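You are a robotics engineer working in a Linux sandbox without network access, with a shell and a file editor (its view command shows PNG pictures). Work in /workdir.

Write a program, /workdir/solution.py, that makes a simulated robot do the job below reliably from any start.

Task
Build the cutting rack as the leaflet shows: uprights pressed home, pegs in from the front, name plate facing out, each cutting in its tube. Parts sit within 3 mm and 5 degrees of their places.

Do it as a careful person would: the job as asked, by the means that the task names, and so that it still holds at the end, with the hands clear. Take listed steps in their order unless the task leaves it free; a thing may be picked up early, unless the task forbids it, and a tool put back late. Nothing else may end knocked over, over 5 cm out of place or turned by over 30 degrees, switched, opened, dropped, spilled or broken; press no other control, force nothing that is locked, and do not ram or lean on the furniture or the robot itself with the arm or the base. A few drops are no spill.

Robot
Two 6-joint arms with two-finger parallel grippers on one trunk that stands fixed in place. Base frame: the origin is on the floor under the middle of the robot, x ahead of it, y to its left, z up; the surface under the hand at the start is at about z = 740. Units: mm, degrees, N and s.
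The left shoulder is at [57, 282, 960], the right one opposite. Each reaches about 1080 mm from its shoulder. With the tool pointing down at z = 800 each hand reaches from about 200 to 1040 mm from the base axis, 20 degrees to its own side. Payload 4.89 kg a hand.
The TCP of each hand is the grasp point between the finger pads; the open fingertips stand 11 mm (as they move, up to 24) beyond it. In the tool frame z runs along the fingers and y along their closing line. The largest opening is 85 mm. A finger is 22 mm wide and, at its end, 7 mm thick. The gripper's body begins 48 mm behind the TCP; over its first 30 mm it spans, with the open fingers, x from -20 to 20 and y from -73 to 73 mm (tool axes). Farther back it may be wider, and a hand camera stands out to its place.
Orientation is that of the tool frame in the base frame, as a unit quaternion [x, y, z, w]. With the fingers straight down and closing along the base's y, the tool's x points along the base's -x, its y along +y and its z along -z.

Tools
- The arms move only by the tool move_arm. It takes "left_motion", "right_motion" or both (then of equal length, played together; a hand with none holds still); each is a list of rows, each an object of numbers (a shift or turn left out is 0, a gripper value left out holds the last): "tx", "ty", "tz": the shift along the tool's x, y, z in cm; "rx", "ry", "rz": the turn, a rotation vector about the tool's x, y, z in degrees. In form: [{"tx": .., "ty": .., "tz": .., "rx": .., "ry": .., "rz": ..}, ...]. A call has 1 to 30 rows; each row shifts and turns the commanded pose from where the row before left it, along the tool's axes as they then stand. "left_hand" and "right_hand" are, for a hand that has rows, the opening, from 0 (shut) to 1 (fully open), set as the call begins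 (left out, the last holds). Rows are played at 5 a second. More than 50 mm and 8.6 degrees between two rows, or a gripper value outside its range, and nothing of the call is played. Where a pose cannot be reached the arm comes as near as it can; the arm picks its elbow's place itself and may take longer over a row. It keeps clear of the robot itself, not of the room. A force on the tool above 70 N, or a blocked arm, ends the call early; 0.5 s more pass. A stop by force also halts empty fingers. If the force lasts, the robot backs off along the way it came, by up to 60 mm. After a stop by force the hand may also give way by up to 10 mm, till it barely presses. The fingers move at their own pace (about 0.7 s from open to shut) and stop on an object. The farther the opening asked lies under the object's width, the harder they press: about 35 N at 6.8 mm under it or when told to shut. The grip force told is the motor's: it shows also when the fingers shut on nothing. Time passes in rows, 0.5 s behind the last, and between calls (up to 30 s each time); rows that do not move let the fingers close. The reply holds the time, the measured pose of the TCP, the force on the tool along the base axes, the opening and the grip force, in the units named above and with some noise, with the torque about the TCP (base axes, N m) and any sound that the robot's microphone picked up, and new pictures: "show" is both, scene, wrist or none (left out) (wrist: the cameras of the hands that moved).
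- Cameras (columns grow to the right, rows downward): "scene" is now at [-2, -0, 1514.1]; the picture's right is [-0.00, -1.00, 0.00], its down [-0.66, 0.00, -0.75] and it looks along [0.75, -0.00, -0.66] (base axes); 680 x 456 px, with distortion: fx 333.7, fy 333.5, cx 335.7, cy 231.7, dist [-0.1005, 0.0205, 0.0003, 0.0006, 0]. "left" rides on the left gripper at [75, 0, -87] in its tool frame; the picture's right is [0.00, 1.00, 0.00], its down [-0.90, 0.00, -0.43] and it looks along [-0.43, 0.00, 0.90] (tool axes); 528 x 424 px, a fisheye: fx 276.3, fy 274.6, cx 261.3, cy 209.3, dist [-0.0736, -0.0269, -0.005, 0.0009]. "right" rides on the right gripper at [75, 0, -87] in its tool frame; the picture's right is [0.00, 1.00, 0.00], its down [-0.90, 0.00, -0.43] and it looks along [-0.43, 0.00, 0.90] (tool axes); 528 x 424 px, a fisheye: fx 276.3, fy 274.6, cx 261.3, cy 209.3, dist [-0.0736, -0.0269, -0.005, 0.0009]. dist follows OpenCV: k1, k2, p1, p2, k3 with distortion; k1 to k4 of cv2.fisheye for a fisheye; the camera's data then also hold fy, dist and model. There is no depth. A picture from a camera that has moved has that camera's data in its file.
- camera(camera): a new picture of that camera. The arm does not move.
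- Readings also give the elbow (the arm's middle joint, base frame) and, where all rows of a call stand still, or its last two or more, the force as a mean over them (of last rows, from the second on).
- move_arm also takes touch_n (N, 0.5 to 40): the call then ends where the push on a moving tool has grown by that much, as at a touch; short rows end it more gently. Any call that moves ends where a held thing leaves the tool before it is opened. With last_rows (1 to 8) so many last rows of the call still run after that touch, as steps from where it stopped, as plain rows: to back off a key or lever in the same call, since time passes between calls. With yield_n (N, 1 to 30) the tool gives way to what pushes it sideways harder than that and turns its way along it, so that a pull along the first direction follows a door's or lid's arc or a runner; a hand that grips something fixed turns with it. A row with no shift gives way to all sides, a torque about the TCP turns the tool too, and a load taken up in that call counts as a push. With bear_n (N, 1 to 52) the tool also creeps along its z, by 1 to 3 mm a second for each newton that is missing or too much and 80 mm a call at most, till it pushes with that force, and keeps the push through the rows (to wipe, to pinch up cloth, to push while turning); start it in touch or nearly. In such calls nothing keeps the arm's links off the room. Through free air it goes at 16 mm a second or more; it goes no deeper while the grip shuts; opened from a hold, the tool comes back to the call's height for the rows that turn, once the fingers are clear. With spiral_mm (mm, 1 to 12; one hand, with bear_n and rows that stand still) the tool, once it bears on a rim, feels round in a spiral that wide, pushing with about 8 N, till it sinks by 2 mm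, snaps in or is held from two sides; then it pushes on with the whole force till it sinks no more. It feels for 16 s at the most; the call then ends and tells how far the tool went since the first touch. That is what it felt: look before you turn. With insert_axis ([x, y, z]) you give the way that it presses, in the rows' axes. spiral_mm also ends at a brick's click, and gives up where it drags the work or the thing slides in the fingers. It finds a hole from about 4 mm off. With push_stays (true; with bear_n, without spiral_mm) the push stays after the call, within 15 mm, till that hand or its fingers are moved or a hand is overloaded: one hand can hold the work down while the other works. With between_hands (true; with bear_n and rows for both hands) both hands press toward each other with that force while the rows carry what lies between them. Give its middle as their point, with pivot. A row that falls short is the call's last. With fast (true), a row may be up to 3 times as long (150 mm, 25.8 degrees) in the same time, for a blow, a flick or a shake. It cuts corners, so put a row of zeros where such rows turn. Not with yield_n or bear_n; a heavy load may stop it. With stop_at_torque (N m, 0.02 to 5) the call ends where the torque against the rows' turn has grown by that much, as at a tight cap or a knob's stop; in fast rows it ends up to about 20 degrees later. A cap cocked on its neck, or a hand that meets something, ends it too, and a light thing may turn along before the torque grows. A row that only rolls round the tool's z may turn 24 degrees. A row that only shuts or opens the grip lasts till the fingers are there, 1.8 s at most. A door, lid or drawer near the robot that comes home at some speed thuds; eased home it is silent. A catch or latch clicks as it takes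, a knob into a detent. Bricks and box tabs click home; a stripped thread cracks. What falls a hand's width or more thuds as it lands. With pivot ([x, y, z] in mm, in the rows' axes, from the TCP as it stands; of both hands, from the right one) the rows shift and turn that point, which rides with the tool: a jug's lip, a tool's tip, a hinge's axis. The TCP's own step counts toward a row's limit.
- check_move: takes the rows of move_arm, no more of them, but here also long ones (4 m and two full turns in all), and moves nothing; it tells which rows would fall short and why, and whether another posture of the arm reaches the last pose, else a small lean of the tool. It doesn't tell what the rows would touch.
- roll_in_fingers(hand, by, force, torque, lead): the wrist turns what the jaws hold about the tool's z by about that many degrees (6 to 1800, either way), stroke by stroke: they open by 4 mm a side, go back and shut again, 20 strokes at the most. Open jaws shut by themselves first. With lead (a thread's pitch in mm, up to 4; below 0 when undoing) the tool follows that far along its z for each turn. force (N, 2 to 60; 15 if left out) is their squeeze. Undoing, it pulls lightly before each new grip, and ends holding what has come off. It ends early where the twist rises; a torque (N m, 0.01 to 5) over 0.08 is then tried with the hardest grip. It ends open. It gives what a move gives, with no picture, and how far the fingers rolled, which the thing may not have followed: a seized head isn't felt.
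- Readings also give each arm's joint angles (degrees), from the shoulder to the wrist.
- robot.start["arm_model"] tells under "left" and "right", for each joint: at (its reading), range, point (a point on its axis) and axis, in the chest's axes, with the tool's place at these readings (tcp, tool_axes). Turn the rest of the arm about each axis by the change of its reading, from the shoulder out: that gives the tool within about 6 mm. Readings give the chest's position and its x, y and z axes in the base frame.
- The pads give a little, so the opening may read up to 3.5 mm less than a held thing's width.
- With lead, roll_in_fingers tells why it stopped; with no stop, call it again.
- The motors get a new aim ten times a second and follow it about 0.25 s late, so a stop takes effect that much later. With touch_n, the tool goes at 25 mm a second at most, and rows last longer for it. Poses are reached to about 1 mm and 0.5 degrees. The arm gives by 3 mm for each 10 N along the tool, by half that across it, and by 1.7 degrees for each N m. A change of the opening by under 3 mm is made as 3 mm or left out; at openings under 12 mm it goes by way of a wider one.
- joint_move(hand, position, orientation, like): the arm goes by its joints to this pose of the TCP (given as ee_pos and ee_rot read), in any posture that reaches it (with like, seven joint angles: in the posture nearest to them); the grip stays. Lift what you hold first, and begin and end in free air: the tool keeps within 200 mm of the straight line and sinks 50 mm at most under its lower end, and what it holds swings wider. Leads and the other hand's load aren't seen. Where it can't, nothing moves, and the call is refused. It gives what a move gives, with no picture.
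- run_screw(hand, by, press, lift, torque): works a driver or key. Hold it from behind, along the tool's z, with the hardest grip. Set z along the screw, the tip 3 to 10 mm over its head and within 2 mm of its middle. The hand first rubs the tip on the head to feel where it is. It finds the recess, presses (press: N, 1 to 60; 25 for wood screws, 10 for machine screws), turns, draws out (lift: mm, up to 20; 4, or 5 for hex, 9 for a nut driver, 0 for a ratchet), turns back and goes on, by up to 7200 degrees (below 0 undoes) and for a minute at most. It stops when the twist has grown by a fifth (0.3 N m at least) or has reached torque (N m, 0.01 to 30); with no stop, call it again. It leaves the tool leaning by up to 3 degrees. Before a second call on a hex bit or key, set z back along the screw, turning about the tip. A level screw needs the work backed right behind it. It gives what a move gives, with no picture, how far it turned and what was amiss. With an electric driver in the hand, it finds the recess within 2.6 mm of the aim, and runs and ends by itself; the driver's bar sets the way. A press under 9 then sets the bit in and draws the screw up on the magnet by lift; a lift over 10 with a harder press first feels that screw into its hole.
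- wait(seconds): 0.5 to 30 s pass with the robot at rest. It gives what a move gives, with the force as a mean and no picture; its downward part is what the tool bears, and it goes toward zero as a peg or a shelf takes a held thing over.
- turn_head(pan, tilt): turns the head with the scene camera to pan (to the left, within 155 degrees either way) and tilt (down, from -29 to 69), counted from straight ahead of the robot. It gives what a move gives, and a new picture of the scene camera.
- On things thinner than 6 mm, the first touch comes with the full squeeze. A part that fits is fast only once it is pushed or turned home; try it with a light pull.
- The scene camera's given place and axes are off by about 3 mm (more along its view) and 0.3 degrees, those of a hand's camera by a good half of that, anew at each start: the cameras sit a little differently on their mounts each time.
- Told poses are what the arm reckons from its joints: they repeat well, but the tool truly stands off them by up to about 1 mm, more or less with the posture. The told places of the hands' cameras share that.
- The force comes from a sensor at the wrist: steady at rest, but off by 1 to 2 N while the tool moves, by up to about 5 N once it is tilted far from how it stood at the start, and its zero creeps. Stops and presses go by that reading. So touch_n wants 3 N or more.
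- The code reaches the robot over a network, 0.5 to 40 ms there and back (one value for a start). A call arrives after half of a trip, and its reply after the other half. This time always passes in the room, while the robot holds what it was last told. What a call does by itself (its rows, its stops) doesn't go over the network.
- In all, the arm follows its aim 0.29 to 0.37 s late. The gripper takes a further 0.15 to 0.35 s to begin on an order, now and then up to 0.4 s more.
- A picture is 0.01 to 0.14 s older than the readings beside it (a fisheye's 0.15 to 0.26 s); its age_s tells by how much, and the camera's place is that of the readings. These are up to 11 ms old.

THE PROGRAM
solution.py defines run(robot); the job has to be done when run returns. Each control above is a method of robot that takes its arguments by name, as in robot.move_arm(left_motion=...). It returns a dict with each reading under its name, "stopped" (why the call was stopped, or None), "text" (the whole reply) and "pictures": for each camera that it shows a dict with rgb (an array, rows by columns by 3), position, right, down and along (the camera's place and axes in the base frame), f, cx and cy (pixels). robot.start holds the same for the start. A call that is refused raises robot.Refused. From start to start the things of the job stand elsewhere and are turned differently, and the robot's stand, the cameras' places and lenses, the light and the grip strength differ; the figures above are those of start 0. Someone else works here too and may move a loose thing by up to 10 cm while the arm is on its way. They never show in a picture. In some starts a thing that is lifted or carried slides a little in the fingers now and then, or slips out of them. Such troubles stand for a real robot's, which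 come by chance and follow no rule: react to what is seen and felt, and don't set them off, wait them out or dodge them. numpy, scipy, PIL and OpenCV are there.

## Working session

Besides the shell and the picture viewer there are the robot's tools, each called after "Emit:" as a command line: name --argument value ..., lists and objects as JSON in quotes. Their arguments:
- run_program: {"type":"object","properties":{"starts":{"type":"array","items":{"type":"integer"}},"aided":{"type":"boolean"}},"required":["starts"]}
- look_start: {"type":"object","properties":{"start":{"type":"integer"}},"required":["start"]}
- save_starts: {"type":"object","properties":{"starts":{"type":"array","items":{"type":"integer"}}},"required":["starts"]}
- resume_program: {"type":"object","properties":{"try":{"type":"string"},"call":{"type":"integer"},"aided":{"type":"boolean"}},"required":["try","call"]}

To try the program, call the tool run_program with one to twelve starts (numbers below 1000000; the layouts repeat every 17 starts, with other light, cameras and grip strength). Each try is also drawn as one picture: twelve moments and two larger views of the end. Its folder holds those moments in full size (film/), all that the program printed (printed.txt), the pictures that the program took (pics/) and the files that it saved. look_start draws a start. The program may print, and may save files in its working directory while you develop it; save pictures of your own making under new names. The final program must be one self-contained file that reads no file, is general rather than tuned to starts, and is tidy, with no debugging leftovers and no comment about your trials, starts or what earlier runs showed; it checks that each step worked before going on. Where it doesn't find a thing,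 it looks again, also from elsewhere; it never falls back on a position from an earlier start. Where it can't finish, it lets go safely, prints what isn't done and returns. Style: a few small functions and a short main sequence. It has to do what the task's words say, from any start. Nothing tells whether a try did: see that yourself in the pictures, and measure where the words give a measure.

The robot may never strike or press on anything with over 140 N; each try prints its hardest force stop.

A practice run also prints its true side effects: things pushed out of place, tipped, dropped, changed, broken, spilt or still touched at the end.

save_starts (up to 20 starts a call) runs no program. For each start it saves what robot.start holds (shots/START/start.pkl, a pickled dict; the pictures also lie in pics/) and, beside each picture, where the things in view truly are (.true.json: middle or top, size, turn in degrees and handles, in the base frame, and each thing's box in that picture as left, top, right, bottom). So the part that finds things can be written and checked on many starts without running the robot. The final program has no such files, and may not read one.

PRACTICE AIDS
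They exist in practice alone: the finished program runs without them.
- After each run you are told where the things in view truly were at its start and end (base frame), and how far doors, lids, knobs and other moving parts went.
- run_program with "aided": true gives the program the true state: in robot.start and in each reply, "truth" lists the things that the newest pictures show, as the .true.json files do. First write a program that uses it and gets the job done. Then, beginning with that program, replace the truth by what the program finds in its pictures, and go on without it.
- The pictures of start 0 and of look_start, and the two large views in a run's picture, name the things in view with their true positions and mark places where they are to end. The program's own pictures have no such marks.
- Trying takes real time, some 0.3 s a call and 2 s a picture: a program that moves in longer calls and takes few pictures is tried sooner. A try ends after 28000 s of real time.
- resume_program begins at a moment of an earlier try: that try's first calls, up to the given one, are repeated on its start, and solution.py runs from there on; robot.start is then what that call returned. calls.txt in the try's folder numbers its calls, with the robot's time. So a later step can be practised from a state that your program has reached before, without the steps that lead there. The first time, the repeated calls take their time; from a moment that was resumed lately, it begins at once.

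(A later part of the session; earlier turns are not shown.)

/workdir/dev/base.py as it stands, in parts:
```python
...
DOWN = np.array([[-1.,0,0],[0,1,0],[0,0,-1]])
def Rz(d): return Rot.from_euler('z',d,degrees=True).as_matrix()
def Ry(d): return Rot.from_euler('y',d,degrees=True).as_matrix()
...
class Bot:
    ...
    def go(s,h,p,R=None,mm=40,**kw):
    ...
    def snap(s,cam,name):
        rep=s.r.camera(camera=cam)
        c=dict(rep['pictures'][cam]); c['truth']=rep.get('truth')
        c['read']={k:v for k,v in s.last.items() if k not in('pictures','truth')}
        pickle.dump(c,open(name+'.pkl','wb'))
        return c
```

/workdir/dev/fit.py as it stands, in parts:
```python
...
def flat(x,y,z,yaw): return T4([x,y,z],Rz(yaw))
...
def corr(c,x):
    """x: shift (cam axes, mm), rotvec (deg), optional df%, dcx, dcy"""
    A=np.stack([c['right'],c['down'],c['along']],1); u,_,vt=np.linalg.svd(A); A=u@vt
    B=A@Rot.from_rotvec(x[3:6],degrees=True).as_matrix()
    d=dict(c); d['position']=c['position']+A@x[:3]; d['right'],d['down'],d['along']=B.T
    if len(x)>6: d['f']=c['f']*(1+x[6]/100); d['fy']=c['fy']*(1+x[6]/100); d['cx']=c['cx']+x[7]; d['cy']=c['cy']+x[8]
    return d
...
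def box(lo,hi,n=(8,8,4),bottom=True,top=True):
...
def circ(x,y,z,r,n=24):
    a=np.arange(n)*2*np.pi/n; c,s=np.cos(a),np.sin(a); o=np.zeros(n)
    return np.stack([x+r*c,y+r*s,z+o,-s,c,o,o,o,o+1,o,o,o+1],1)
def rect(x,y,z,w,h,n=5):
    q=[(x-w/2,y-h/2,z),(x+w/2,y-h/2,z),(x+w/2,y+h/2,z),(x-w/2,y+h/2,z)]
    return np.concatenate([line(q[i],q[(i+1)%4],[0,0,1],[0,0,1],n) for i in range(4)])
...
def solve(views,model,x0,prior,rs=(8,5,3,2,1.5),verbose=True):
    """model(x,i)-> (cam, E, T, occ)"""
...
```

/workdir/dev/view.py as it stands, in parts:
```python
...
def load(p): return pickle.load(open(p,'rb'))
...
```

View /workdir/tmp/a.png

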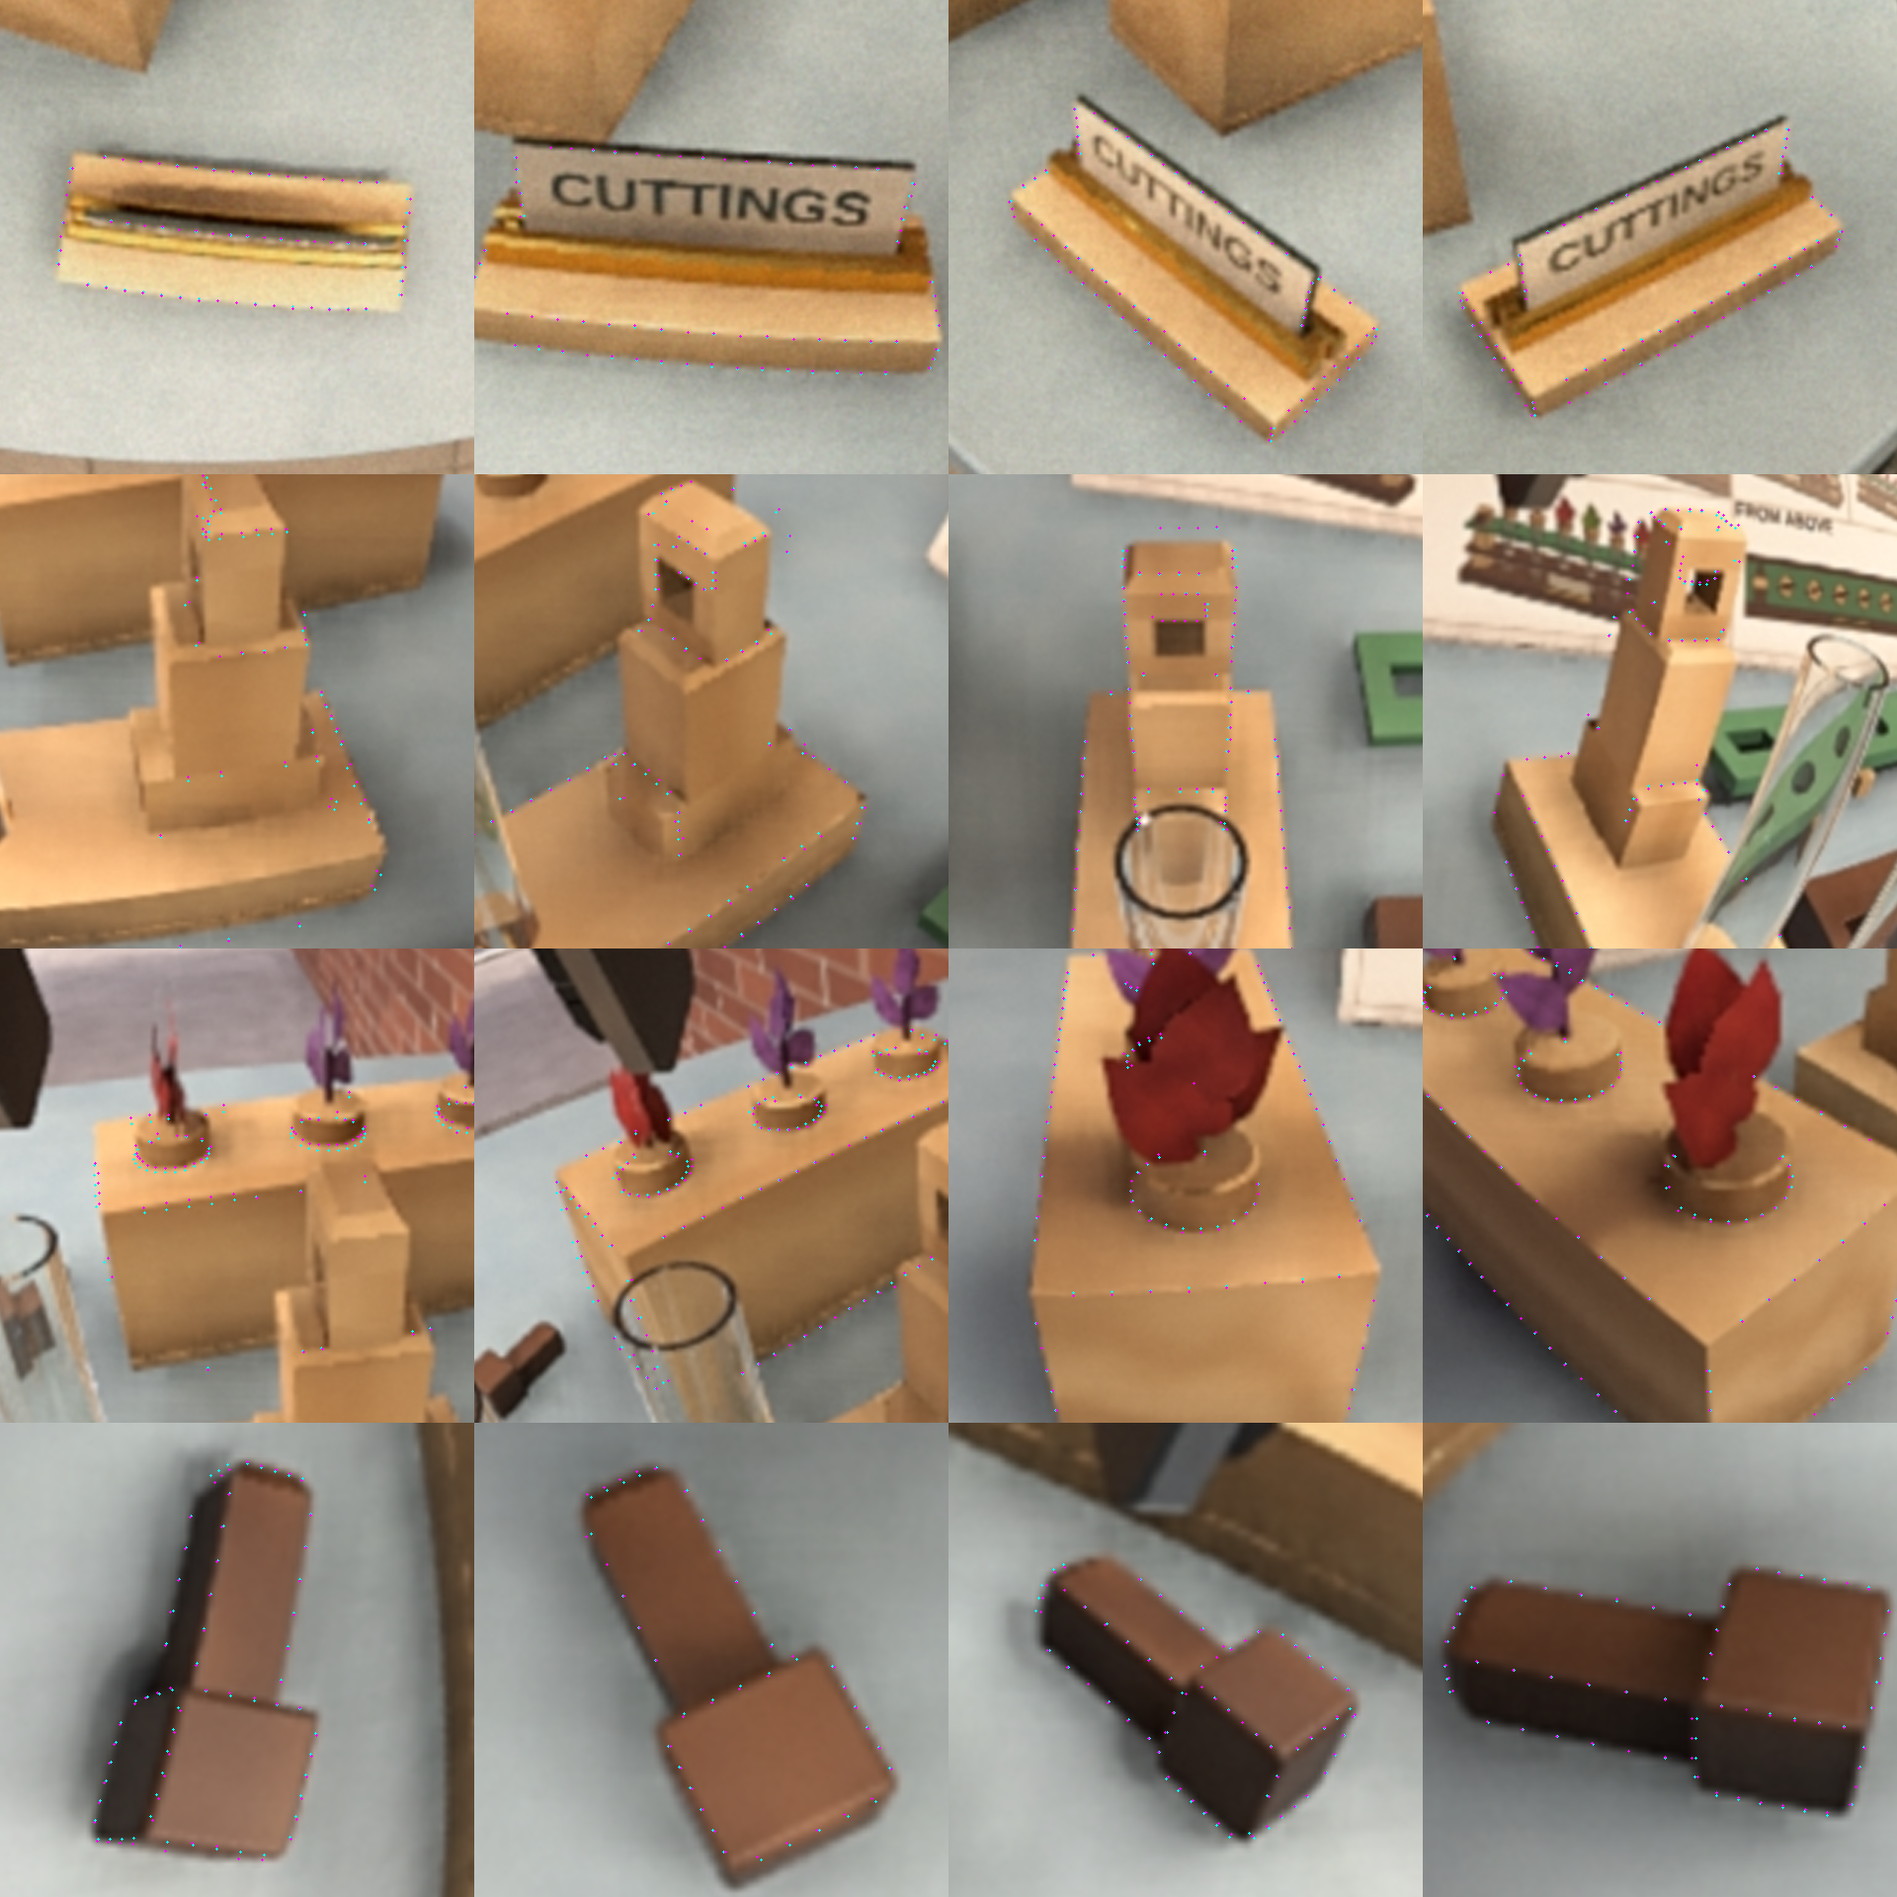

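```bash
cd /workdir/dev; cat > c3.py <<'E'
from fit import *
np.set_printoptions(precision=2,suppress=True,linewidth=160)
r='/workdir/runs/005_start0/'
E=np.concatenate([box((-199.8,-39.9,0),(199.8,39.9,24),(40,10,0),bottom=False)]+[circ(52*(i-2.5),5,24,13.05) for i in range(6)]+[rect(s*175,5,24,26.7,16.7) for s in(-1,1)])
for h,tag in (('left','L'),('right','R')):
  W=[load(r+f'cal{tag}{i}.pkl') for i in range(14)]
  for sub in (range(14),(0,4,9,12),(1,4,9,12),(0,4,9,12,1),(4,9,12),(3,9,12),(1,3,8,12,13)):
    V=[W[i] for i in sub]
    x,M=solve(len(V),lambda x,i:(corr(V[i],x[:6]),E,flat(x[6],x[7],740,x[8]),[]),[0]*6+[846,56,-93],[2,2,2,.3,.3,.3,10,10,3],rs=(7,4,2,1.5),verbose=False)
    print(h,x,sub)
E
python3 c3.py
cat > e4.py <<'E'
import time
def run(robot):
    t0=time.time()
    b=Bot(robot)
    base=[t for t in robot.start['truth'] if t['name']=='rack base'][0]
    cx,cy=base['centre'][:2]
    for h,s in (('left',1),('right',-1)):
        b.go(h,[480,s*520,1080],DOWN)
    rep=robot.turn_head(pan=0,tilt=42); b.last=rep
    c=dict(rep['pictures']['scene']); c['truth']=rep['truth']; pickle.dump(c,open('scene.pkl','wb'))
    for h,s in (('left',1),('right',-1)):
        for n,(x,y,z,yaw,pitch) in dict(side=(cx-20,cy+s*340,1010,0,0),cal0=(cx-20,cy+s*150,940,0,0),cal1=(cx-15,cy+s*50,890,90,0),cal2=(cx-15,cy+s*50,830,0,0),cal3=(cx-15,cy+s*50,830,-90,0)).items():
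            b.go(h,[x,y,z],Rz(yaw)@Ry(-pitch)@DOWN)
            b.last=robot.wait(seconds=.5)
            b.snap(h,h+'_'+n)
        b.go(h,[cx-50,cy+s*50,980],DOWN)
        b.go(h,[480,s*520,1080],DOWN)
    print('real',time.time()-t0)
    try: print(open('/workdir/dev/e4.py').read()[:10])
    except Exception as e: print(e)
E
cat base.py e4.py > ../solution.py
```

```text
left [ -1.15   1.    -1.55  -0.16   0.25   0.07 846.07  56.2  -92.62] range(0, 14)
left [ -1.15   0.9   -1.38  -0.17   0.23   0.01 846.1   56.12 -92.57] (0, 4, 9, 12)
left [ -1.09   0.91  -1.29  -0.17   0.21   0.02 846.07  56.15 -92.59] (1, 4, 9, 12)
left [ -1.15   0.95  -1.38  -0.16   0.23   0.01 846.09  56.14 -92.57] (0, 4, 9, 12, 1)
left [ -1.09   0.89  -1.28  -0.18   0.21   0.01 846.07  56.12 -92.6 ] (4, 9, 12)
left [ -0.97   0.99  -1.38  -0.15   0.2   -0.03 846.2   56.13 -92.56] (3, 9, 12)
left [ -0.99   0.86  -1.49  -0.19   0.2    0.06 846.07  56.09 -92.63] (1, 3, 8, 12, 13)
right [  2.03  -0.25  -1.24  -0.25   0.08  -0.15 846.21  56.64 -92.53] range(0, 14)
right [  1.87  -0.34  -1.07  -0.27   0.11  -0.17 846.12  56.61 -92.5 ] (0, 4, 9, 12)
right [  2.17  -0.03  -1.09  -0.14   0.01  -0.01 846.33  56.53 -92.71] (1, 4, 9, 12)
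right [  1.97  -0.53  -1.04  -0.3    0.08  -0.15 846.17  56.61 -92.54] (0, 4, 9, 12, 1)
right [  2.04   0.06  -1.07  -0.13   0.05  -0.03 846.28  56.53 -92.67] (4, 9, 12)
right [  2.14   0.11  -1.05  -0.13   0.04  -0.03 846.34  56.49 -92.68] (3, 9, 12)
right [  2.09  -0.45  -1.07  -0.27   0.07  -0.13 846.25  56.69 -92.57] (1, 3, 8, 12, 13)
```

Emit:
run_program --starts '[0,1,2,3,4,5,6,7,8]' --aided true

```text
start 0: the program ran to its end; ended at 59 s after 37 calls; force stops 0; side effects: none; picture: runs/006_start0/film.png
truly, at the start (base frame, mm): rack base middle [846.0, 56.0, 756.0], turned -93.0 degrees; locking peg middle [785.0, 388.0, 749.0], turned -108.0 degrees; locking peg middle [818.0, 463.0, 749.0], turned -63.0 degrees; dark rail middle [720.0, 54.0, 756.0], turned -93.0 degrees; green rail middle [988.0, 46.0, 756.0], turned -90.0 degrees; rooting tube middle [752.0, 315.0, 808.0], turned -90.0 degrees; pothos cutting middle [818.0, -329.0, 812.0], turned -107.0 degrees; rooting tube middle [807.0, 315.0, 808.0], turned -90.0 degrees; inch plant cutting middle [1016.0, 458.0, 812.0], turned -85.0 degrees; rooting tube middle [862.0, 316.0, 808.0], turned -90.0 degrees; coleus cutting middle [897.0, 447.0, 812.0], turned -85.0 degrees; rooting tube middle [745.0, -208.0, 808.0], turned -94.0 degrees; pothos cutting middle [933.0, -364.0, 812.0], turned -107.0 degrees; rooting tube middle [800.0, -212.0, 808.0], turned -94.0 degrees; inch plant cutting middle [956.0, 452.0, 812.0], turned -85.0 degrees; rooting tube middle [854.0, -216.0, 808.0], turned -94.0 degrees
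truly, at the end (base frame, mm): rack base middle [846.0, 56.0, 756.0], turned -93.0 degrees; locking peg middle [785.0, 388.0, 749.0], turned -108.0 degrees; locking peg middle [818.0, 463.0, 749.0], turned -63.0 degrees; dark rail middle [720.0, 54.0, 756.0], turned -93.0 degrees; green rail middle [988.0, 46.0, 756.0], turned -90.0 degrees; rooting tube middle [752.0, 315.0, 808.0], turned -90.0 degrees; pothos cutting middle [818.0, -329.0, 812.0], turned -107.0 degrees; rooting tube middle [807.0, 315.0, 808.0], turned -90.0 degrees; inch plant cutting middle [1016.0, 458.0, 812.0], turned -85.0 degrees; rooting tube middle [862.0, 316.0, 808.0], turned -90.0 degrees; coleus cutting middle [897.0, 447.0, 812.0], turned -85.0 degrees; rooting tube middle [745.0, -208.0, 808.0], turned -94.0 degrees; pothos cutting middle [933.0, -364.0, 812.0], turned -107.0 degrees; rooting tube middle [800.0, -212.0, 808.0], turned -94.0 degrees; inch plant cutting middle [956.0, 452.0, 812.0], turned -85.0 degrees; rooting tube middle [854.0, -216.0, 808.0], turned -94.0 degrees
left go [ 480  520 1080] err [-0.8 -0.4  0. ] rot [-0.11 -0.23  0.  ] F [0.6, -0.2, -0.3] J [-31.7, -10.7, 0.0, 108.9, 98.2, 89.7, -31.6] t 2.0
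right go [ 480 -520 1080] err [-0.7  0.   0. ] rot [ 0.23 -0.34  0.  ] F [-1.1, 0.6, 1.0] J [-31.7, -10.8, 0.0, 109.0, 98.3, 89.7, -31.8] t 4.4
left go [ 826.  396. 1010.] err [-0.4  2.3  0.9] rot [0. 0. 0.] F [0.4, -0.1, -0.5] J [-8.5, 38.4, 0.0, 57.5, 95.9, 90.0, -8.4] t 8.9
left go [826. 206. 940.] err [ 0.4 -0.6 -0.1] rot [0. 0. 0.] F [0.6, 0.0, 0.0] J [5.9, 45.0, 0.0, 56.6, 101.6, 90.0, 6.0] t 12.5
left go [831. 106. 890.] err [-0.9 -0.6  0.5] rot [-0.08  0.08  0.16] F [0.7, 0.6, -0.4] J [12.9, 52.8, 0.0, 49.6, 102.3, 89.9, 103.1] t 16.6
left go [831. 106. 830.] err [ 0.9 -0.7 -1.5] rot [-0.11  0.11  0.11] F [-0.1, 0.0, 0.2] J [12.9, 56.0, 0.0, 53.0, 108.9, 89.9, 13.0] t 21.4
left go [831. 106. 830.] err [-0.3 -0.1  0. ] rot [ 0.24 -0.08 -0.16] F [-0.1, 0.3, 0.0] J [13.0, 55.6, 0.0, 53.4, 109.0, 90.3, -77.1] t 25.4
left go [796. 106. 980.] err [0.  0.2 0. ] rot [ 0.11 -0.11 -0.23] F [0.3, 0.5, -1.0] J [13.5, 44.6, 0.0, 51.3, 96.0, 90.1, 13.3] t 29.5
left go [ 480  520 1080] err [-1.1 -0.2 -2. ] rot [-0.46 -0.11  0.23] F [0.3, -0.3, -0.4] J [-31.7, -10.6, 0.0, 109.1, 98.3, 89.6, -31.6] t 32.9
right go [ 826. -284. 1010.] err [ 0.3  0.  -1.4] rot [-0.11  0.11  0.  ] F [-1.4, -0.1, 0.8] J [0.2, 40.5, 0.0, 54.2, 94.7, 90.1, 0.2] t 35.9
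right go [826. -94. 940.] err [ 0.5 -0.1 -0.4] rot [-0.23  0.23  0.  ] F [0.0, 0.7, -0.4] J [13.8, 51.6, 0.0, 44.5, 95.9, 90.2, 13.8] t 38.7
right go [831.   6. 890.] err [-0.7  0.5 -0.1] rot [0.   0.   0.16] F [-0.6, 1.1, 1.0] J [20.2, 63.1, 0.0, 29.8, 92.9, 90.0, -70.0] t 42.7
right go [831.   6. 830.] err [ 0.3 -0.4  0.1] rot [0.11 0.11 0.  ] F [-1.0, -0.4, 0.8] J [20.1, 64.9, 0.0, 35.1, 99.9, 89.9, 20.1] t 46.8
right go [831.   6. 830.] err [ 0.5 -0.3  0.1] rot [-0.08 -0.08 -0.16] F [-1.2, 0.9, 0.6] J [20.2, 64.8, 0.0, 35.3, 100.3, 90.1, 110.2] t 50.8
right go [796.   6. 980.] err [0.2 0.5 0.5] rot [ 0.11  0.   -0.23] F [-0.4, 0.5, 0.2] J [21.0, 55.0, 0.0, 32.3, 87.3, 89.9, 21.2] t 54.8
right go [ 480 -520 1080] err [-0.3 -0.1  0.3] rot [ 0.11  0.   -0.34] F [-0.4, -0.3, 0.9] J [-31.6, -10.6, 0.0, 108.7, 98.1, 89.9, -31.3] t 59.4
real 42.532021284103394
import tim

start 1: the program ran to its end; ended at 59 s after 37 calls; force stops 0; side effects: none; picture: runs/006_start1/film.png
truly, at the start (base frame, mm): rack base middle [811.0, 62.0, 756.0], turned -95.0 degrees; locking peg middle [744.0, 402.0, 749.0], turned 42.0 degrees; locking peg middle [656.0, 381.0, 749.0], turned -87.0 degrees; dark rail middle [705.0, 62.0, 756.0], turned -90.0 degrees; green rail middle [977.0, 16.0, 756.0], turned -94.0 degrees; rooting tube middle [654.0, 314.0, 808.0], turned -89.0 degrees; pothos cutting middle [751.0, -376.0, 812.0], turned -70.0 degrees; rooting tube middle [709.0, 315.0, 808.0], turned -89.0 degrees; inch plant cutting middle [947.0, 463.0, 812.0], turned -70.0 degrees; rooting tube middle [764.0, 316.0, 808.0], turned -89.0 degrees; coleus cutting middle [834.0, 422.0, 812.0], turned -70.0 degrees; rooting tube middle [663.0, -206.0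, 808.0], turned -94.0 degrees; pothos cutting middle [863.0, -334.0, 812.0], turned -70.0 degrees; rooting tube middle [718.0, -210.0, 808.0], turned -94.0 degrees; inch plant cutting middle [890.0, 442.0, 812.0], turned -70.0 degrees; rooting tube middle [773.0, -215.0, 808.0], turned -94.0 degrees
truly, at the end (base frame, mm): rack base middle [811.0, 62.0, 756.0], turned -95.0 degrees; locking peg middle [744.0, 402.0, 749.0], turned 42.0 degrees; locking peg middle [656.0, 381.0, 749.0], turned -87.0 degrees; dark rail middle [705.0, 62.0, 756.0], turned -90.0 degrees; green rail middle [977.0, 16.0, 756.0], turned -94.0 degrees; rooting tube middle [654.0, 314.0, 808.0], turned -89.0 degrees; pothos cutting middle [751.0, -376.0, 812.0], turned -70.0 degrees; rooting tube middle [709.0, 315.0, 808.0], turned -89.0 degrees; inch plant cutting middle [947.0, 463.0, 812.0], turned -70.0 degrees; rooting tube middle [764.0, 316.0, 808.0], turned -89.0 degrees; coleus cutting middle [834.0, 422.0, 812.0], turned -70.0 degrees; rooting tube middle [663.0, -206.0, 808.0], turned -94.0 degrees; pothos cutting middle [863.0, -334.0, 812.0], turned -70.0 degrees; rooting tube middle [718.0, -210.0, 808.0], turned -94.0 degrees; inch plant cutting middle [890.0, 442.0, 812.0], turned -70.0 degrees; rooting tube middle [773.0, -215.0, 808.0], turned -94.0 degrees
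left go [ 480  520 1080] err [ 0.   0.2 -0.8] rot [-0.11  0.    0.11] F [0.8, 0.0, -0.6] J [-31.6, -10.5, 0.0, 108.8, 98.2, 89.9, -31.5] t 2.5
right go [ 480 -520 1080] err [-0.1  0.   0. ] rot [ 0.23 -0.11  0.  ] F [0.4, 0.4, 0.3] J [-31.6, -10.6, 0.0, 108.8, 98.2, 89.8, -31.6] t 4.8
left go [ 791.  402. 1010.] err [-0.1  0.   0.3] rot [0.   0.23 0.  ] F [-0.4, 0.8, -0.2] J [-9.2, 33.2, 0.0, 66.0, 99.0, 90.1, -9.1] t 8.3
left go [791. 212. 940.] err [ 0.6 -0.1 -0.1] rot [ 0.34 -0.34  0.11] F [-1.0, 0.3, -0.4] J [5.8, 39.6, 0.0, 66.2, 106.0, 90.3, 5.9] t 11.3
left go [796. 112. 890.] err [-0.2 -0.5 -0.5] rot [ 0.    0.16 -0.08] F [0.3, -0.2, -0.1] J [13.1, 47.4, 0.0, 59.7, 106.9, 90.0, 103.0] t 15.4
left go [796. 112. 830.] err [-0.4 -0.3 -0.7] rot [-0.11  0.34  0.11] F [-0.2, -0.2, 0.1] J [13.0, 50.6, 0.0, 63.2, 113.6, 89.8, 13.2] t 19.6
left go [796. 112. 830.] err [ 0.  -0.7 -0.1] rot [-0.08 -0.08  0.16] F [0.2, 0.6, -0.5] J [13.1, 50.5, 0.0, 63.4, 114.0, 89.9, -76.7] t 23.8
left go [761. 112. 980.] err [-0.7  0.3 -0.5] rot [-0.11 -0.23 -0.11] F [0.2, 0.5, -0.5] J [13.6, 38.8, 0.0, 61.4, 100.5, 89.9, 13.5] t 27.9
left go [ 480  520 1080] err [1.3 0.7 1.5] rot [-0.11 -0.23 -0.23] F [-0.5, -0.2, -0.1] J [-31.5, -10.4, 0.0, 108.5, 98.1, 89.8, -31.8] t 31.2
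right go [ 791. -278. 1010.] err [-0.3 -0.7 -0.3] rot [0. 0. 0.] F [0.3, 0.3, 0.4] J [0.6, 35.0, 0.0, 63.2, 98.3, 90.0, 0.6] t 34.8
right go [791. -88. 940.] err [-0.3  0.   1. ] rot [-0.11  0.    0.  ] F [0.5, -0.4, 0.5] J [14.9, 46.1, 0.0, 54.4, 100.5, 90.1, 14.9] t 37.8
right go [796.  12. 890.] err [ 0.4  0.4 -0.1] rot [-0.24  0.08  0.  ] F [0.1, -0.1, 0.6] J [21.4, 57.0, 0.0, 41.6, 98.4, 90.2, -68.6] t 41.9
right go [796.  12. 830.] err [1.  1.  0.2] rot [0.11 0.   0.11] F [-0.2, 0.3, 0.9] J [21.4, 59.4, 0.0, 45.9, 105.4, 89.9, 21.3] t 47.0
right go [796.  12. 830.] err [0.  0.  0.3] rot [ 0.08 -0.08 -0.16] F [0.6, 0.2, 0.4] J [21.4, 59.1, 0.0, 46.5, 105.7, 90.0, 111.5] t 51.2
right go [761.  12. 980.] err [0.  0.2 0.3] rot [ 0.23 -0.11 -0.34] F [0.2, 0.1, -0.1] J [22.3, 48.8, 0.0, 43.8, 92.8, 89.9, 22.5] t 55.3
right go [ 480 -520 1080] err [ 2.3 -1.1  2. ] rot [0.11 0.11 0.23] F [0.7, 0.1, 0.1] J [-31.5, -10.1, 0.0, 108.1, 97.8, 90.0, -31.6] t 59.2
real 42.528801679611206
import tim

start 2: the program ran to its end; ended at 61 s after 37 calls; force stops 0; side effects: none; picture: runs/006_start2/film.png
truly, at the start (base frame, mm): rack base middle [852.0, 7.0, 756.0], turned -83.0 degrees; locking peg middle [698.0, 351.0, 749.0], turned -116.0 degrees; locking peg middle [806.0, 465.0, 749.0], turned -60.0 degrees; dark rail middle [728.0, 11.0, 756.0], turned -95.0 degrees; green rail middle [992.0, -19.0, 756.0], turned -89.0 degrees; rooting tube middle [708.0, 263.0, 808.0], turned -90.0 degrees; pothos cutting middle [809.0, -419.0, 812.0], turned -83.0 degrees; rooting tube middle [763.0, 264.0, 808.0], turned -90.0 degrees; inch plant cutting middle [979.0, 358.0, 812.0], turned -92.0 degrees; rooting tube middle [818.0, 264.0, 808.0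], turned -90.0 degrees; coleus cutting middle [859.0, 362.0, 812.0], turned -92.0 degrees; rooting tube middle [716.0, -268.0, 808.0], turned -92.0 degrees; pothos cutting middle [928.0, -404.0, 812.0], turned -83.0 degrees; rooting tube middle [771.0, -270.0, 808.0], turned -92.0 degrees; inch plant cutting middle [919.0, 360.0, 812.0], turned -92.0 degrees; rooting tube middle [826.0, -272.0, 808.0], turned -92.0 degrees
truly, at the end (base frame, mm): rack base middle [852.0, 7.0, 756.0], turned -83.0 degrees; locking peg middle [698.0, 351.0, 749.0], turned -116.0 degrees; locking peg middle [806.0, 465.0, 749.0], turned -60.0 degrees; dark rail middle [728.0, 11.0, 756.0], turned -95.0 degrees; green rail middle [992.0, -19.0, 756.0], turned -89.0 degrees; rooting tube middle [708.0, 263.0, 808.0], turned -90.0 degrees; pothos cutting middle [809.0, -419.0, 812.0], turned -83.0 degrees; rooting tube middle [763.0, 264.0, 808.0], turned -90.0 degrees; inch plant cutting middle [979.0, 358.0, 812.0], turned -92.0 degrees; rooting tube middle [818.0, 264.0, 808.0], turned -90.0 degrees; coleus cutting middle [859.0, 362.0, 812.0], turned -92.0 degrees; rooting tube middle [716.0, -268.0, 808.0], turned -92.0 degrees; pothos cutting middle [928.0, -404.0, 812.0], turned -83.0 degrees; rooting tube middle [771.0, -270.0, 808.0], turned -92.0 degrees; inch plant cutting middle [919.0, 360.0, 812.0], turned -92.0 degrees; rooting tube middle [826.0, -272.0, 808.0], turned -92.0 degrees
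left go [ 480  520 1080] err [-0.5  0.6  0.6] rot [-0.23  0.    0.  ] F [0.4, 0.2, -0.6] J [-31.7, -10.5, 0.0, 108.6, 98.0, 89.8, -31.7] t 2.9
right go [ 480 -520 1080] err [ 0.3 -0.5  0.5] rot [ 0.23 -0.11  0.  ] F [0.3, 0.2, -0.4] J [-31.7, -10.5, 0.0, 108.6, 98.0, 89.8, -31.7] t 5.1
left go [ 832.  347. 1010.] err [-0.6  1.2  1.7] rot [0.   0.11 0.  ] F [0.3, 0.8, -0.7] J [-4.6, 39.9, 0.0, 54.7, 94.6, 90.0, -4.7] t 9.6
left go [832. 157. 940.] err [ 0.5 -0.8 -0.9] rot [ 0.11 -0.34  0.  ] F [0.0, 0.7, -0.3] J [9.5, 48.3, 0.0, 50.7, 99.3, 90.2, 9.5] t 13.3
left go [837.  57. 890.] err [ 0.2 -0.1 -0.4] rot [-0.08  0.08  0.  ] F [0.1, 0.8, -0.4] J [16.0, 57.8, 0.0, 40.3, 98.0, 89.9, 106.1] t 17.6
left go [837.  57. 830.] err [ 0.3 -0.1 -0.4] rot [-0.11  0.23  0.11] F [0.0, 0.4, -0.1] J [16.0, 60.2, 0.0, 44.5, 104.5, 89.9, 16.1] t 21.6
left go [837.  57. 830.] err [ 0.3 -0.5 -0.6] rot [ 0.08 -0.24 -0.32] F [0.2, 0.8, -0.5] J [16.1, 60.0, 0.0, 45.0, 105.2, 90.1, -74.2] t 25.7
left go [802.  57. 980.] err [0.1 1.  0.4] rot [0.   0.11 0.11] F [0.3, 0.8, -0.4] J [16.7, 49.5, 0.0, 42.4, 91.8, 90.0, 16.7] t 29.7
left go [ 480  520 1080] err [ 1.6  0.9 -2. ] rot [-0.11 -0.34 -0.23] F [0.5, 0.3, -0.6] J [-31.6, -10.4, 0.0, 109.0, 98.8, 89.7, -31.8] t 33.4
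right go [ 832. -333. 1010.] err [-1.  -1.2  0.5] rot [0. 0. 0.] F [-0.5, 0.1, -0.3] J [-3.6, 40.0, 0.0, 54.8, 94.8, 90.0, -3.6] t 37.0
right go [ 832. -143.  940.] err [ 0.6  0.8 -0.9] rot [0. 0. 0.] F [-0.1, -0.2, -0.1] J [10.4, 49.3, 0.0, 49.0, 98.3, 90.0, 10.4] t 40.8
right go [837. -43. 890.] err [-0.4  0.2 -0.1] rot [0.   0.16 0.16] F [-0.3, -0.5, -0.2] J [17.0, 59.1, 0.0, 37.7, 96.6, 90.0, -73.1] t 44.8
right go [837. -43. 830.] err [ 0.2  0.4 -0.4] rot [-0.11  0.    0.11] F [0.2, 0.4, 0.6] J [17.0, 61.3, 0.0, 42.3, 103.6, 90.1, 16.9] t 48.9
right go [837. -43. 830.] err [-0.1  0.2 -0.4] rot [ 0.41 -0.24 -0.32] F [-0.4, 0.2, -0.2] J [16.9, 61.0, 0.0, 43.0, 104.3, 89.7, 107.2] t 52.9
right go [802. -43. 980.] err [0.1 0.8 0.5] rot [-0.23  0.    0.  ] F [0.2, 0.0, -0.6] J [17.8, 51.0, 0.0, 39.7, 90.7, 90.2, 17.8] t 57.0
right go [ 480 -520 1080] err [-1.1 -0.4 -0.5] rot [ 0.34  0.   -0.11] F [-0.7, 0.6, -0.1] J [-31.7, -10.6, 0.0, 108.8, 98.0, 89.8, -31.7] t 60.6
real 45.00871157646179
import tim

start 3: the program ran to its end; ended at 57 s after 37 calls; force stops 0; side effects: none; picture: runs/006_start3/film.png
truly, at the start (base frame, mm): rack base middle [770.0, 10.0, 756.0], turned -93.0 degrees; locking peg middle [605.0, 325.0, 749.0], turned 62.0 degrees; locking peg middle [602.0, 419.0, 749.0], turned -72.0 degrees; dark rail middle [659.0, 10.0, 756.0], turned -89.0 degrees; green rail middle [929.0, -6.0, 756.0], turned -96.0 degrees; rooting tube middle [681.0, 267.0, 808.0], turned -91.0 degrees; pothos cutting middle [820.0, -364.0, 812.0], turned -111.0 degrees; rooting tube middle [736.0, 267.0, 808.0], turned -91.0 degrees; inch plant cutting middle [841.0, 370.0, 812.0], turned -118.0 degrees; rooting tube middle [791.0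, 266.0, 808.0], turned -91.0 degrees; coleus cutting middle [735.0, 426.0, 812.0], turned -118.0 degrees; rooting tube middle [616.0, -263.0, 808.0], turned -86.0 degrees; pothos cutting middle [933.0, -406.0, 812.0], turned -111.0 degrees; rooting tube middle [671.0, -259.0, 808.0], turned -86.0 degrees; inch plant cutting middle [788.0, 398.0, 812.0], turned -118.0 degrees; rooting tube middle [726.0, -256.0, 808.0], turned -86.0 degrees
truly, at the end (base frame, mm): rack base middle [770.0, 10.0, 756.0], turned -93.0 degrees; locking peg middle [605.0, 325.0, 749.0], turned 62.0 degrees; locking peg middle [602.0, 419.0, 749.0], turned -72.0 degrees; dark rail middle [659.0, 10.0, 756.0], turned -89.0 degrees; green rail middle [929.0, -6.0, 756.0], turned -96.0 degrees; rooting tube middle [681.0, 267.0, 808.0], turned -91.0 degrees; pothos cutting middle [820.0, -364.0, 812.0], turned -111.0 degrees; rooting tube middle [736.0, 267.0, 808.0], turned -91.0 degrees; inch plant cutting middle [841.0, 370.0, 812.0], turned -118.0 degrees; rooting tube middle [791.0, 266.0, 808.0], turned -91.0 degrees; coleus cutting middle [735.0, 426.0, 812.0], turned -118.0 degrees; rooting tube middle [616.0, -263.0, 808.0], turned -86.0 degrees; pothos cutting middle [933.0, -406.0, 812.0], turned -111.0 degrees; rooting tube middle [671.0, -259.0, 808.0], turned -86.0 degrees; inch plant cutting middle [788.0, 398.0, 812.0], turned -118.0 degrees; rooting tube middle [726.0, -256.0, 808.0], turned -86.0 degrees
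left go [ 480  520 1080] err [-0.8 -0.7  0.5] rot [-0.23 -0.11  0.  ] F [0.1, 0.0, 0.0] J [-31.6, -10.7, 0.0, 108.7, 98.1, 89.8, -31.5] t 2.5
right go [ 480 -520 1080] err [-0.5  0.6 -0.3] rot [ 0.11 -0.11  0.  ] F [0.4, 0.1, 0.3] J [-31.5, -10.6, 0.0, 108.8, 98.3, 89.8, -31.5] t 4.8
left go [ 750.  350. 1010.] err [-0.4 -1.  -0.6] rot [0.   0.11 0.  ] F [0.1, 0.3, -0.1] J [-5.3, 27.7, 0.0, 74.8, 102.4, 90.0, -5.2] t 8.4
left go [750. 160. 940.] err [-0.9  0.1  0.4] rot [0.11 0.   0.  ] F [-0.1, 0.1, -0.1] J [10.2, 36.3, 0.0, 71.6, 107.8, 90.1, 10.2] t 11.3
left go [755.  60. 890.] err [-0.2  0.  -0.3] rot [ 0.16  0.32 -0.4 ] F [0.1, 0.1, 0.0] J [17.6, 45.2, 0.0, 63.8, 108.6, 90.1, 107.2] t 15.4
left go [755.  60. 830.] err [0.4 0.  0.3] rot [0.11 0.   0.46] F [0.0, -0.4, 0.5] J [17.5, 48.4, 0.0, 67.2, 115.7, 90.1, 18.0] t 19.5
left go [755.  60. 830.] err [0.4 0.1 0.5] rot [-0.08 -0.08 -0.49] F [0.1, -0.2, 0.3] J [17.5, 48.4, 0.0, 67.2, 115.7, 89.9, -73.0] t 23.6
left go [720.  60. 980.] err [0.  0.7 0.5] rot [-0.11 -0.23  0.  ] F [-0.2, 0.2, 0.0] J [18.3, 36.8, 0.0, 64.8, 101.8, 90.0, 18.3] t 27.8
left go [ 480  520 1080] err [-0.5 -0.5 -0.3] rot [-0.11 -0.34 -0.11] F [0.4, -0.2, 0.0] J [-31.6, -10.7, 0.0, 109.0, 98.4, 89.8, -31.6] t 31.2
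right go [ 750. -330. 1010.] err [-0.4 -0.5  0.1] rot [0.   0.11 0.  ] F [-0.1, -0.5, 0.1] J [-3.7, 28.0, 0.0, 74.2, 102.2, 90.0, -3.7] t 33.9
right go [ 750. -140.  940.] err [0.2 0.2 0.3] rot [-0.11  0.    0.  ] F [0.0, 0.2, 0.3] J [11.7, 37.4, 0.0, 69.7, 107.0, 90.1, 11.7] t 36.8
right go [755. -40. 890.] err [ 0.  -0.7 -0.4] rot [-0.32  0.    0.  ] F [0.0, -0.5, 0.2] J [19.0, 46.4, 0.0, 61.6, 107.9, 90.3, -71.1] t 40.9
right go [755. -40. 830.] err [ 0.  -0.5  0.4] rot [0.11 0.11 0.  ] F [0.2, 0.1, 0.3] J [18.9, 49.7, 0.0, 64.9, 114.5, 89.9, 18.8] t 45.0
right go [755. -40. 830.] err [0.  0.1 0.3] rot [0.16 0.   0.08] F [0.1, -0.3, -0.3] J [18.9, 49.7, 0.0, 64.8, 114.5, 89.9, 108.9] t 49.1
right go [720. -40. 980.] err [-0.3  0.4 -0.2] rot [-0.23  0.   -0.23] F [0.2, -0.1, -0.1] J [19.9, 38.5, 0.0, 61.9, 100.4, 90.2, 20.1] t 53.2
right go [ 480 -520 1080] err [-0.3 -0.5 -1.9] rot [ 0.11 -0.23  0.23] F [0.1, -0.6, 0.1] J [-31.6, -10.6, 0.0, 109.1, 98.6, 89.9, -31.8] t 57.0
real 42.51392889022827
import tim

start 4: the program ran to its end; ended at 57 s after 37 calls; force stops 0; side effects: none; picture: runs/006_start4/film.png
truly, at the start (base frame, mm): rack base middle [779.0, 85.0, 756.0], turned -90.0 degrees; locking peg middle [617.0, 441.0, 749.0], turned -91.0 degrees; locking peg middle [606.0, 504.0, 749.0], turned -37.0 degrees; dark rail middle [655.0, 90.0, 756.0], turned -91.0 degrees; green rail middle [882.0, 108.0, 756.0], turned -90.0 degrees; rooting tube middle [629.0, 357.0, 808.0], turned -88.0 degrees; pothos cutting middle [715.0, -334.0, 812.0], turned -58.0 degrees; rooting tube middle [684.0, 359.0, 808.0], turned -88.0 degrees; inch plant cutting middle [832.0, 533.0, 812.0], turned -70.0 degrees; rooting tube middle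 [739.0, 361.0, 808.0], turned -88.0 degrees; coleus cutting middle [719.0, 493.0, 812.0], turned -70.0 degrees; rooting tube middle [620.0, -164.0, 808.0], turned -91.0 degrees; pothos cutting middle [816.0, -270.0, 812.0], turned -58.0 degrees; rooting tube middle [675.0, -165.0, 808.0], turned -91.0 degrees; inch plant cutting middle [775.0, 513.0, 812.0], turned -70.0 degrees; rooting tube middle [730.0, -166.0, 808.0], turned -91.0 degrees
truly, at the end (base frame, mm): rack base middle [779.0, 85.0, 756.0], turned -90.0 degrees; locking peg middle [617.0, 441.0, 749.0], turned -91.0 degrees; locking peg middle [606.0, 504.0, 749.0], turned -37.0 degrees; dark rail middle [655.0, 90.0, 756.0], turned -91.0 degrees; green rail middle [882.0, 108.0, 756.0], turned -90.0 degrees; rooting tube middle [629.0, 357.0, 808.0], turned -88.0 degrees; pothos cutting middle [715.0, -334.0, 812.0], turned -58.0 degrees; rooting tube middle [684.0, 359.0, 808.0], turned -88.0 degrees; inch plant cutting middle [832.0, 533.0, 812.0], turned -70.0 degrees; rooting tube middle [739.0, 361.0, 808.0], turned -88.0 degrees; coleus cutting middle [719.0, 493.0, 812.0], turned -70.0 degrees; rooting tube middle [620.0, -164.0, 808.0], turned -91.0 degrees; pothos cutting middle [816.0, -270.0, 812.0], turned -58.0 degrees; rooting tube middle [675.0, -165.0, 808.0], turned -91.0 degrees; inch plant cutting middle [775.0, 513.0, 812.0], turned -70.0 degrees; rooting tube middle [730.0, -166.0, 808.0], turned -91.0 degrees
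left go [ 480  520 1080] err [-0.2 -0.5  0.4] rot [-0.23 -0.11  0.  ] F [0.0, 0.3, -0.3] J [-31.5, -10.6, 0.0, 108.7, 98.1, 89.8, -31.5] t 2.3
right go [ 480 -520 1080] err [-0.6  0.6 -0.1] rot [ 0.11 -0.11  0.  ] F [0.3, -0.3, 0.6] J [-31.5, -10.7, 0.0, 108.9, 98.3, 89.9, -31.5] t 4.6
left go [ 759.  425. 1010.] err [ 0.2 -0.2 -0.7] rot [0.   0.23 0.  ] F [0.6, 0.7, -0.1] J [-11.4, 28.6, 0.0, 73.4, 101.8, 90.1, -11.4] t 8.0
left go [759. 235. 940.] err [ 0.9 -0.3  0.3] rot [0.11 0.   0.11] F [0.1, -0.2, 0.4] J [4.2, 34.5, 0.0, 74.5, 109.0, 90.1, 4.2] t 10.9
left go [764. 135. 890.] err [-0.6  0.1 -0.1] rot [0.   0.16 0.  ] F [-0.3, 0.3, 0.6] J [11.9, 41.8, 0.0, 69.8, 111.4, 89.9, 101.9] t 15.2
left go [764. 135. 830.] err [ 0.1  0.  -0.3] rot [ 0.11 -0.34  0.  ] F [-0.4, 0.4, 0.7] J [11.9, 45.3, 0.0, 73.2, 118.9, 90.2, 12.0] t 19.3
left go [764. 135. 830.] err [ 0.3 -0.2 -0.3] rot [-0.08  0.24 -0.  ] F [-0.4, 0.4, 0.0] J [11.8, 45.5, 0.0, 72.7, 118.0, 89.8, -78.2] t 23.4
left go [729. 135. 980.] err [-0.2  0.3 -0.7] rot [-0.23 -0.34  0.23] F [-0.1, 0.3, 0.1] J [12.4, 33.2, 0.0, 70.7, 104.2, 89.9, 12.5] t 27.5
left go [ 480  520 1080] err [2.3 0.  3.3] rot [0.11 0.   0.11] F [0.2, 0.4, 0.0] J [-31.2, -10.2, 0.0, 108.0, 97.8, 90.1, -31.2] t 30.6
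right go [ 759. -255. 1010.] err [ 0.1 -0.2  0.4] rot [-0.11  0.11  0.  ] F [-0.4, 0.0, 0.0] J [2.5, 31.3, 0.0, 69.1, 100.3, 90.1, 2.6] t 33.4
right go [759. -65. 940.] err [0.7 0.5 0.1] rot [-0.23  0.    0.  ] F [0.0, 0.2, 0.9] J [17.1, 43.3, 0.0, 59.6, 102.8, 90.1, 17.1] t 36.3
right go [764.  35. 890.] err [ 0.3 -0.7 -0.3] rot [ 0.16 -0.   -0.16] F [0.1, -0.4, 0.7] J [23.5, 53.8, 0.0, 47.9, 101.8, 89.8, -66.4] t 40.4
right go [764.  35. 830.] err [ 0.3 -0.5 -0.4] rot [-0.34  0.23  0.  ] F [-0.1, 0.3, 0.8] J [23.7, 56.8, 0.0, 51.1, 107.6, 90.2, 23.7] t 44.5
right go [764.  35. 830.] err [-0.7  0.7 -0.3] rot [-0.08  0.08 -0.16] F [-0.2, 0.1, 0.4] J [23.7, 56.7, 0.0, 51.4, 107.9, 90.0, 113.9] t 48.6
right go [729.  35. 980.] err [ 0.  -0.5  0.1] rot [ 0.23 -0.46  0.11] F [0.2, -0.5, -0.4] J [24.7, 45.9, 0.0, 49.2, 95.5, 90.0, 24.6] t 52.8
right go [ 480 -520 1080] err [-2.5  0.5  0.6] rot [ 0.23  0.23 -0.23] F [0.1, 0.3, 0.2] J [-31.6, -10.7, 0.0, 108.6, 97.6, 90.0, -31.4] t 56.7
real 41.97639560699463
import tim

start 5: the program ran to its end; ended at 57 s after 37 calls; force stops 0; side effects: none; picture: runs/006_start5/film.png
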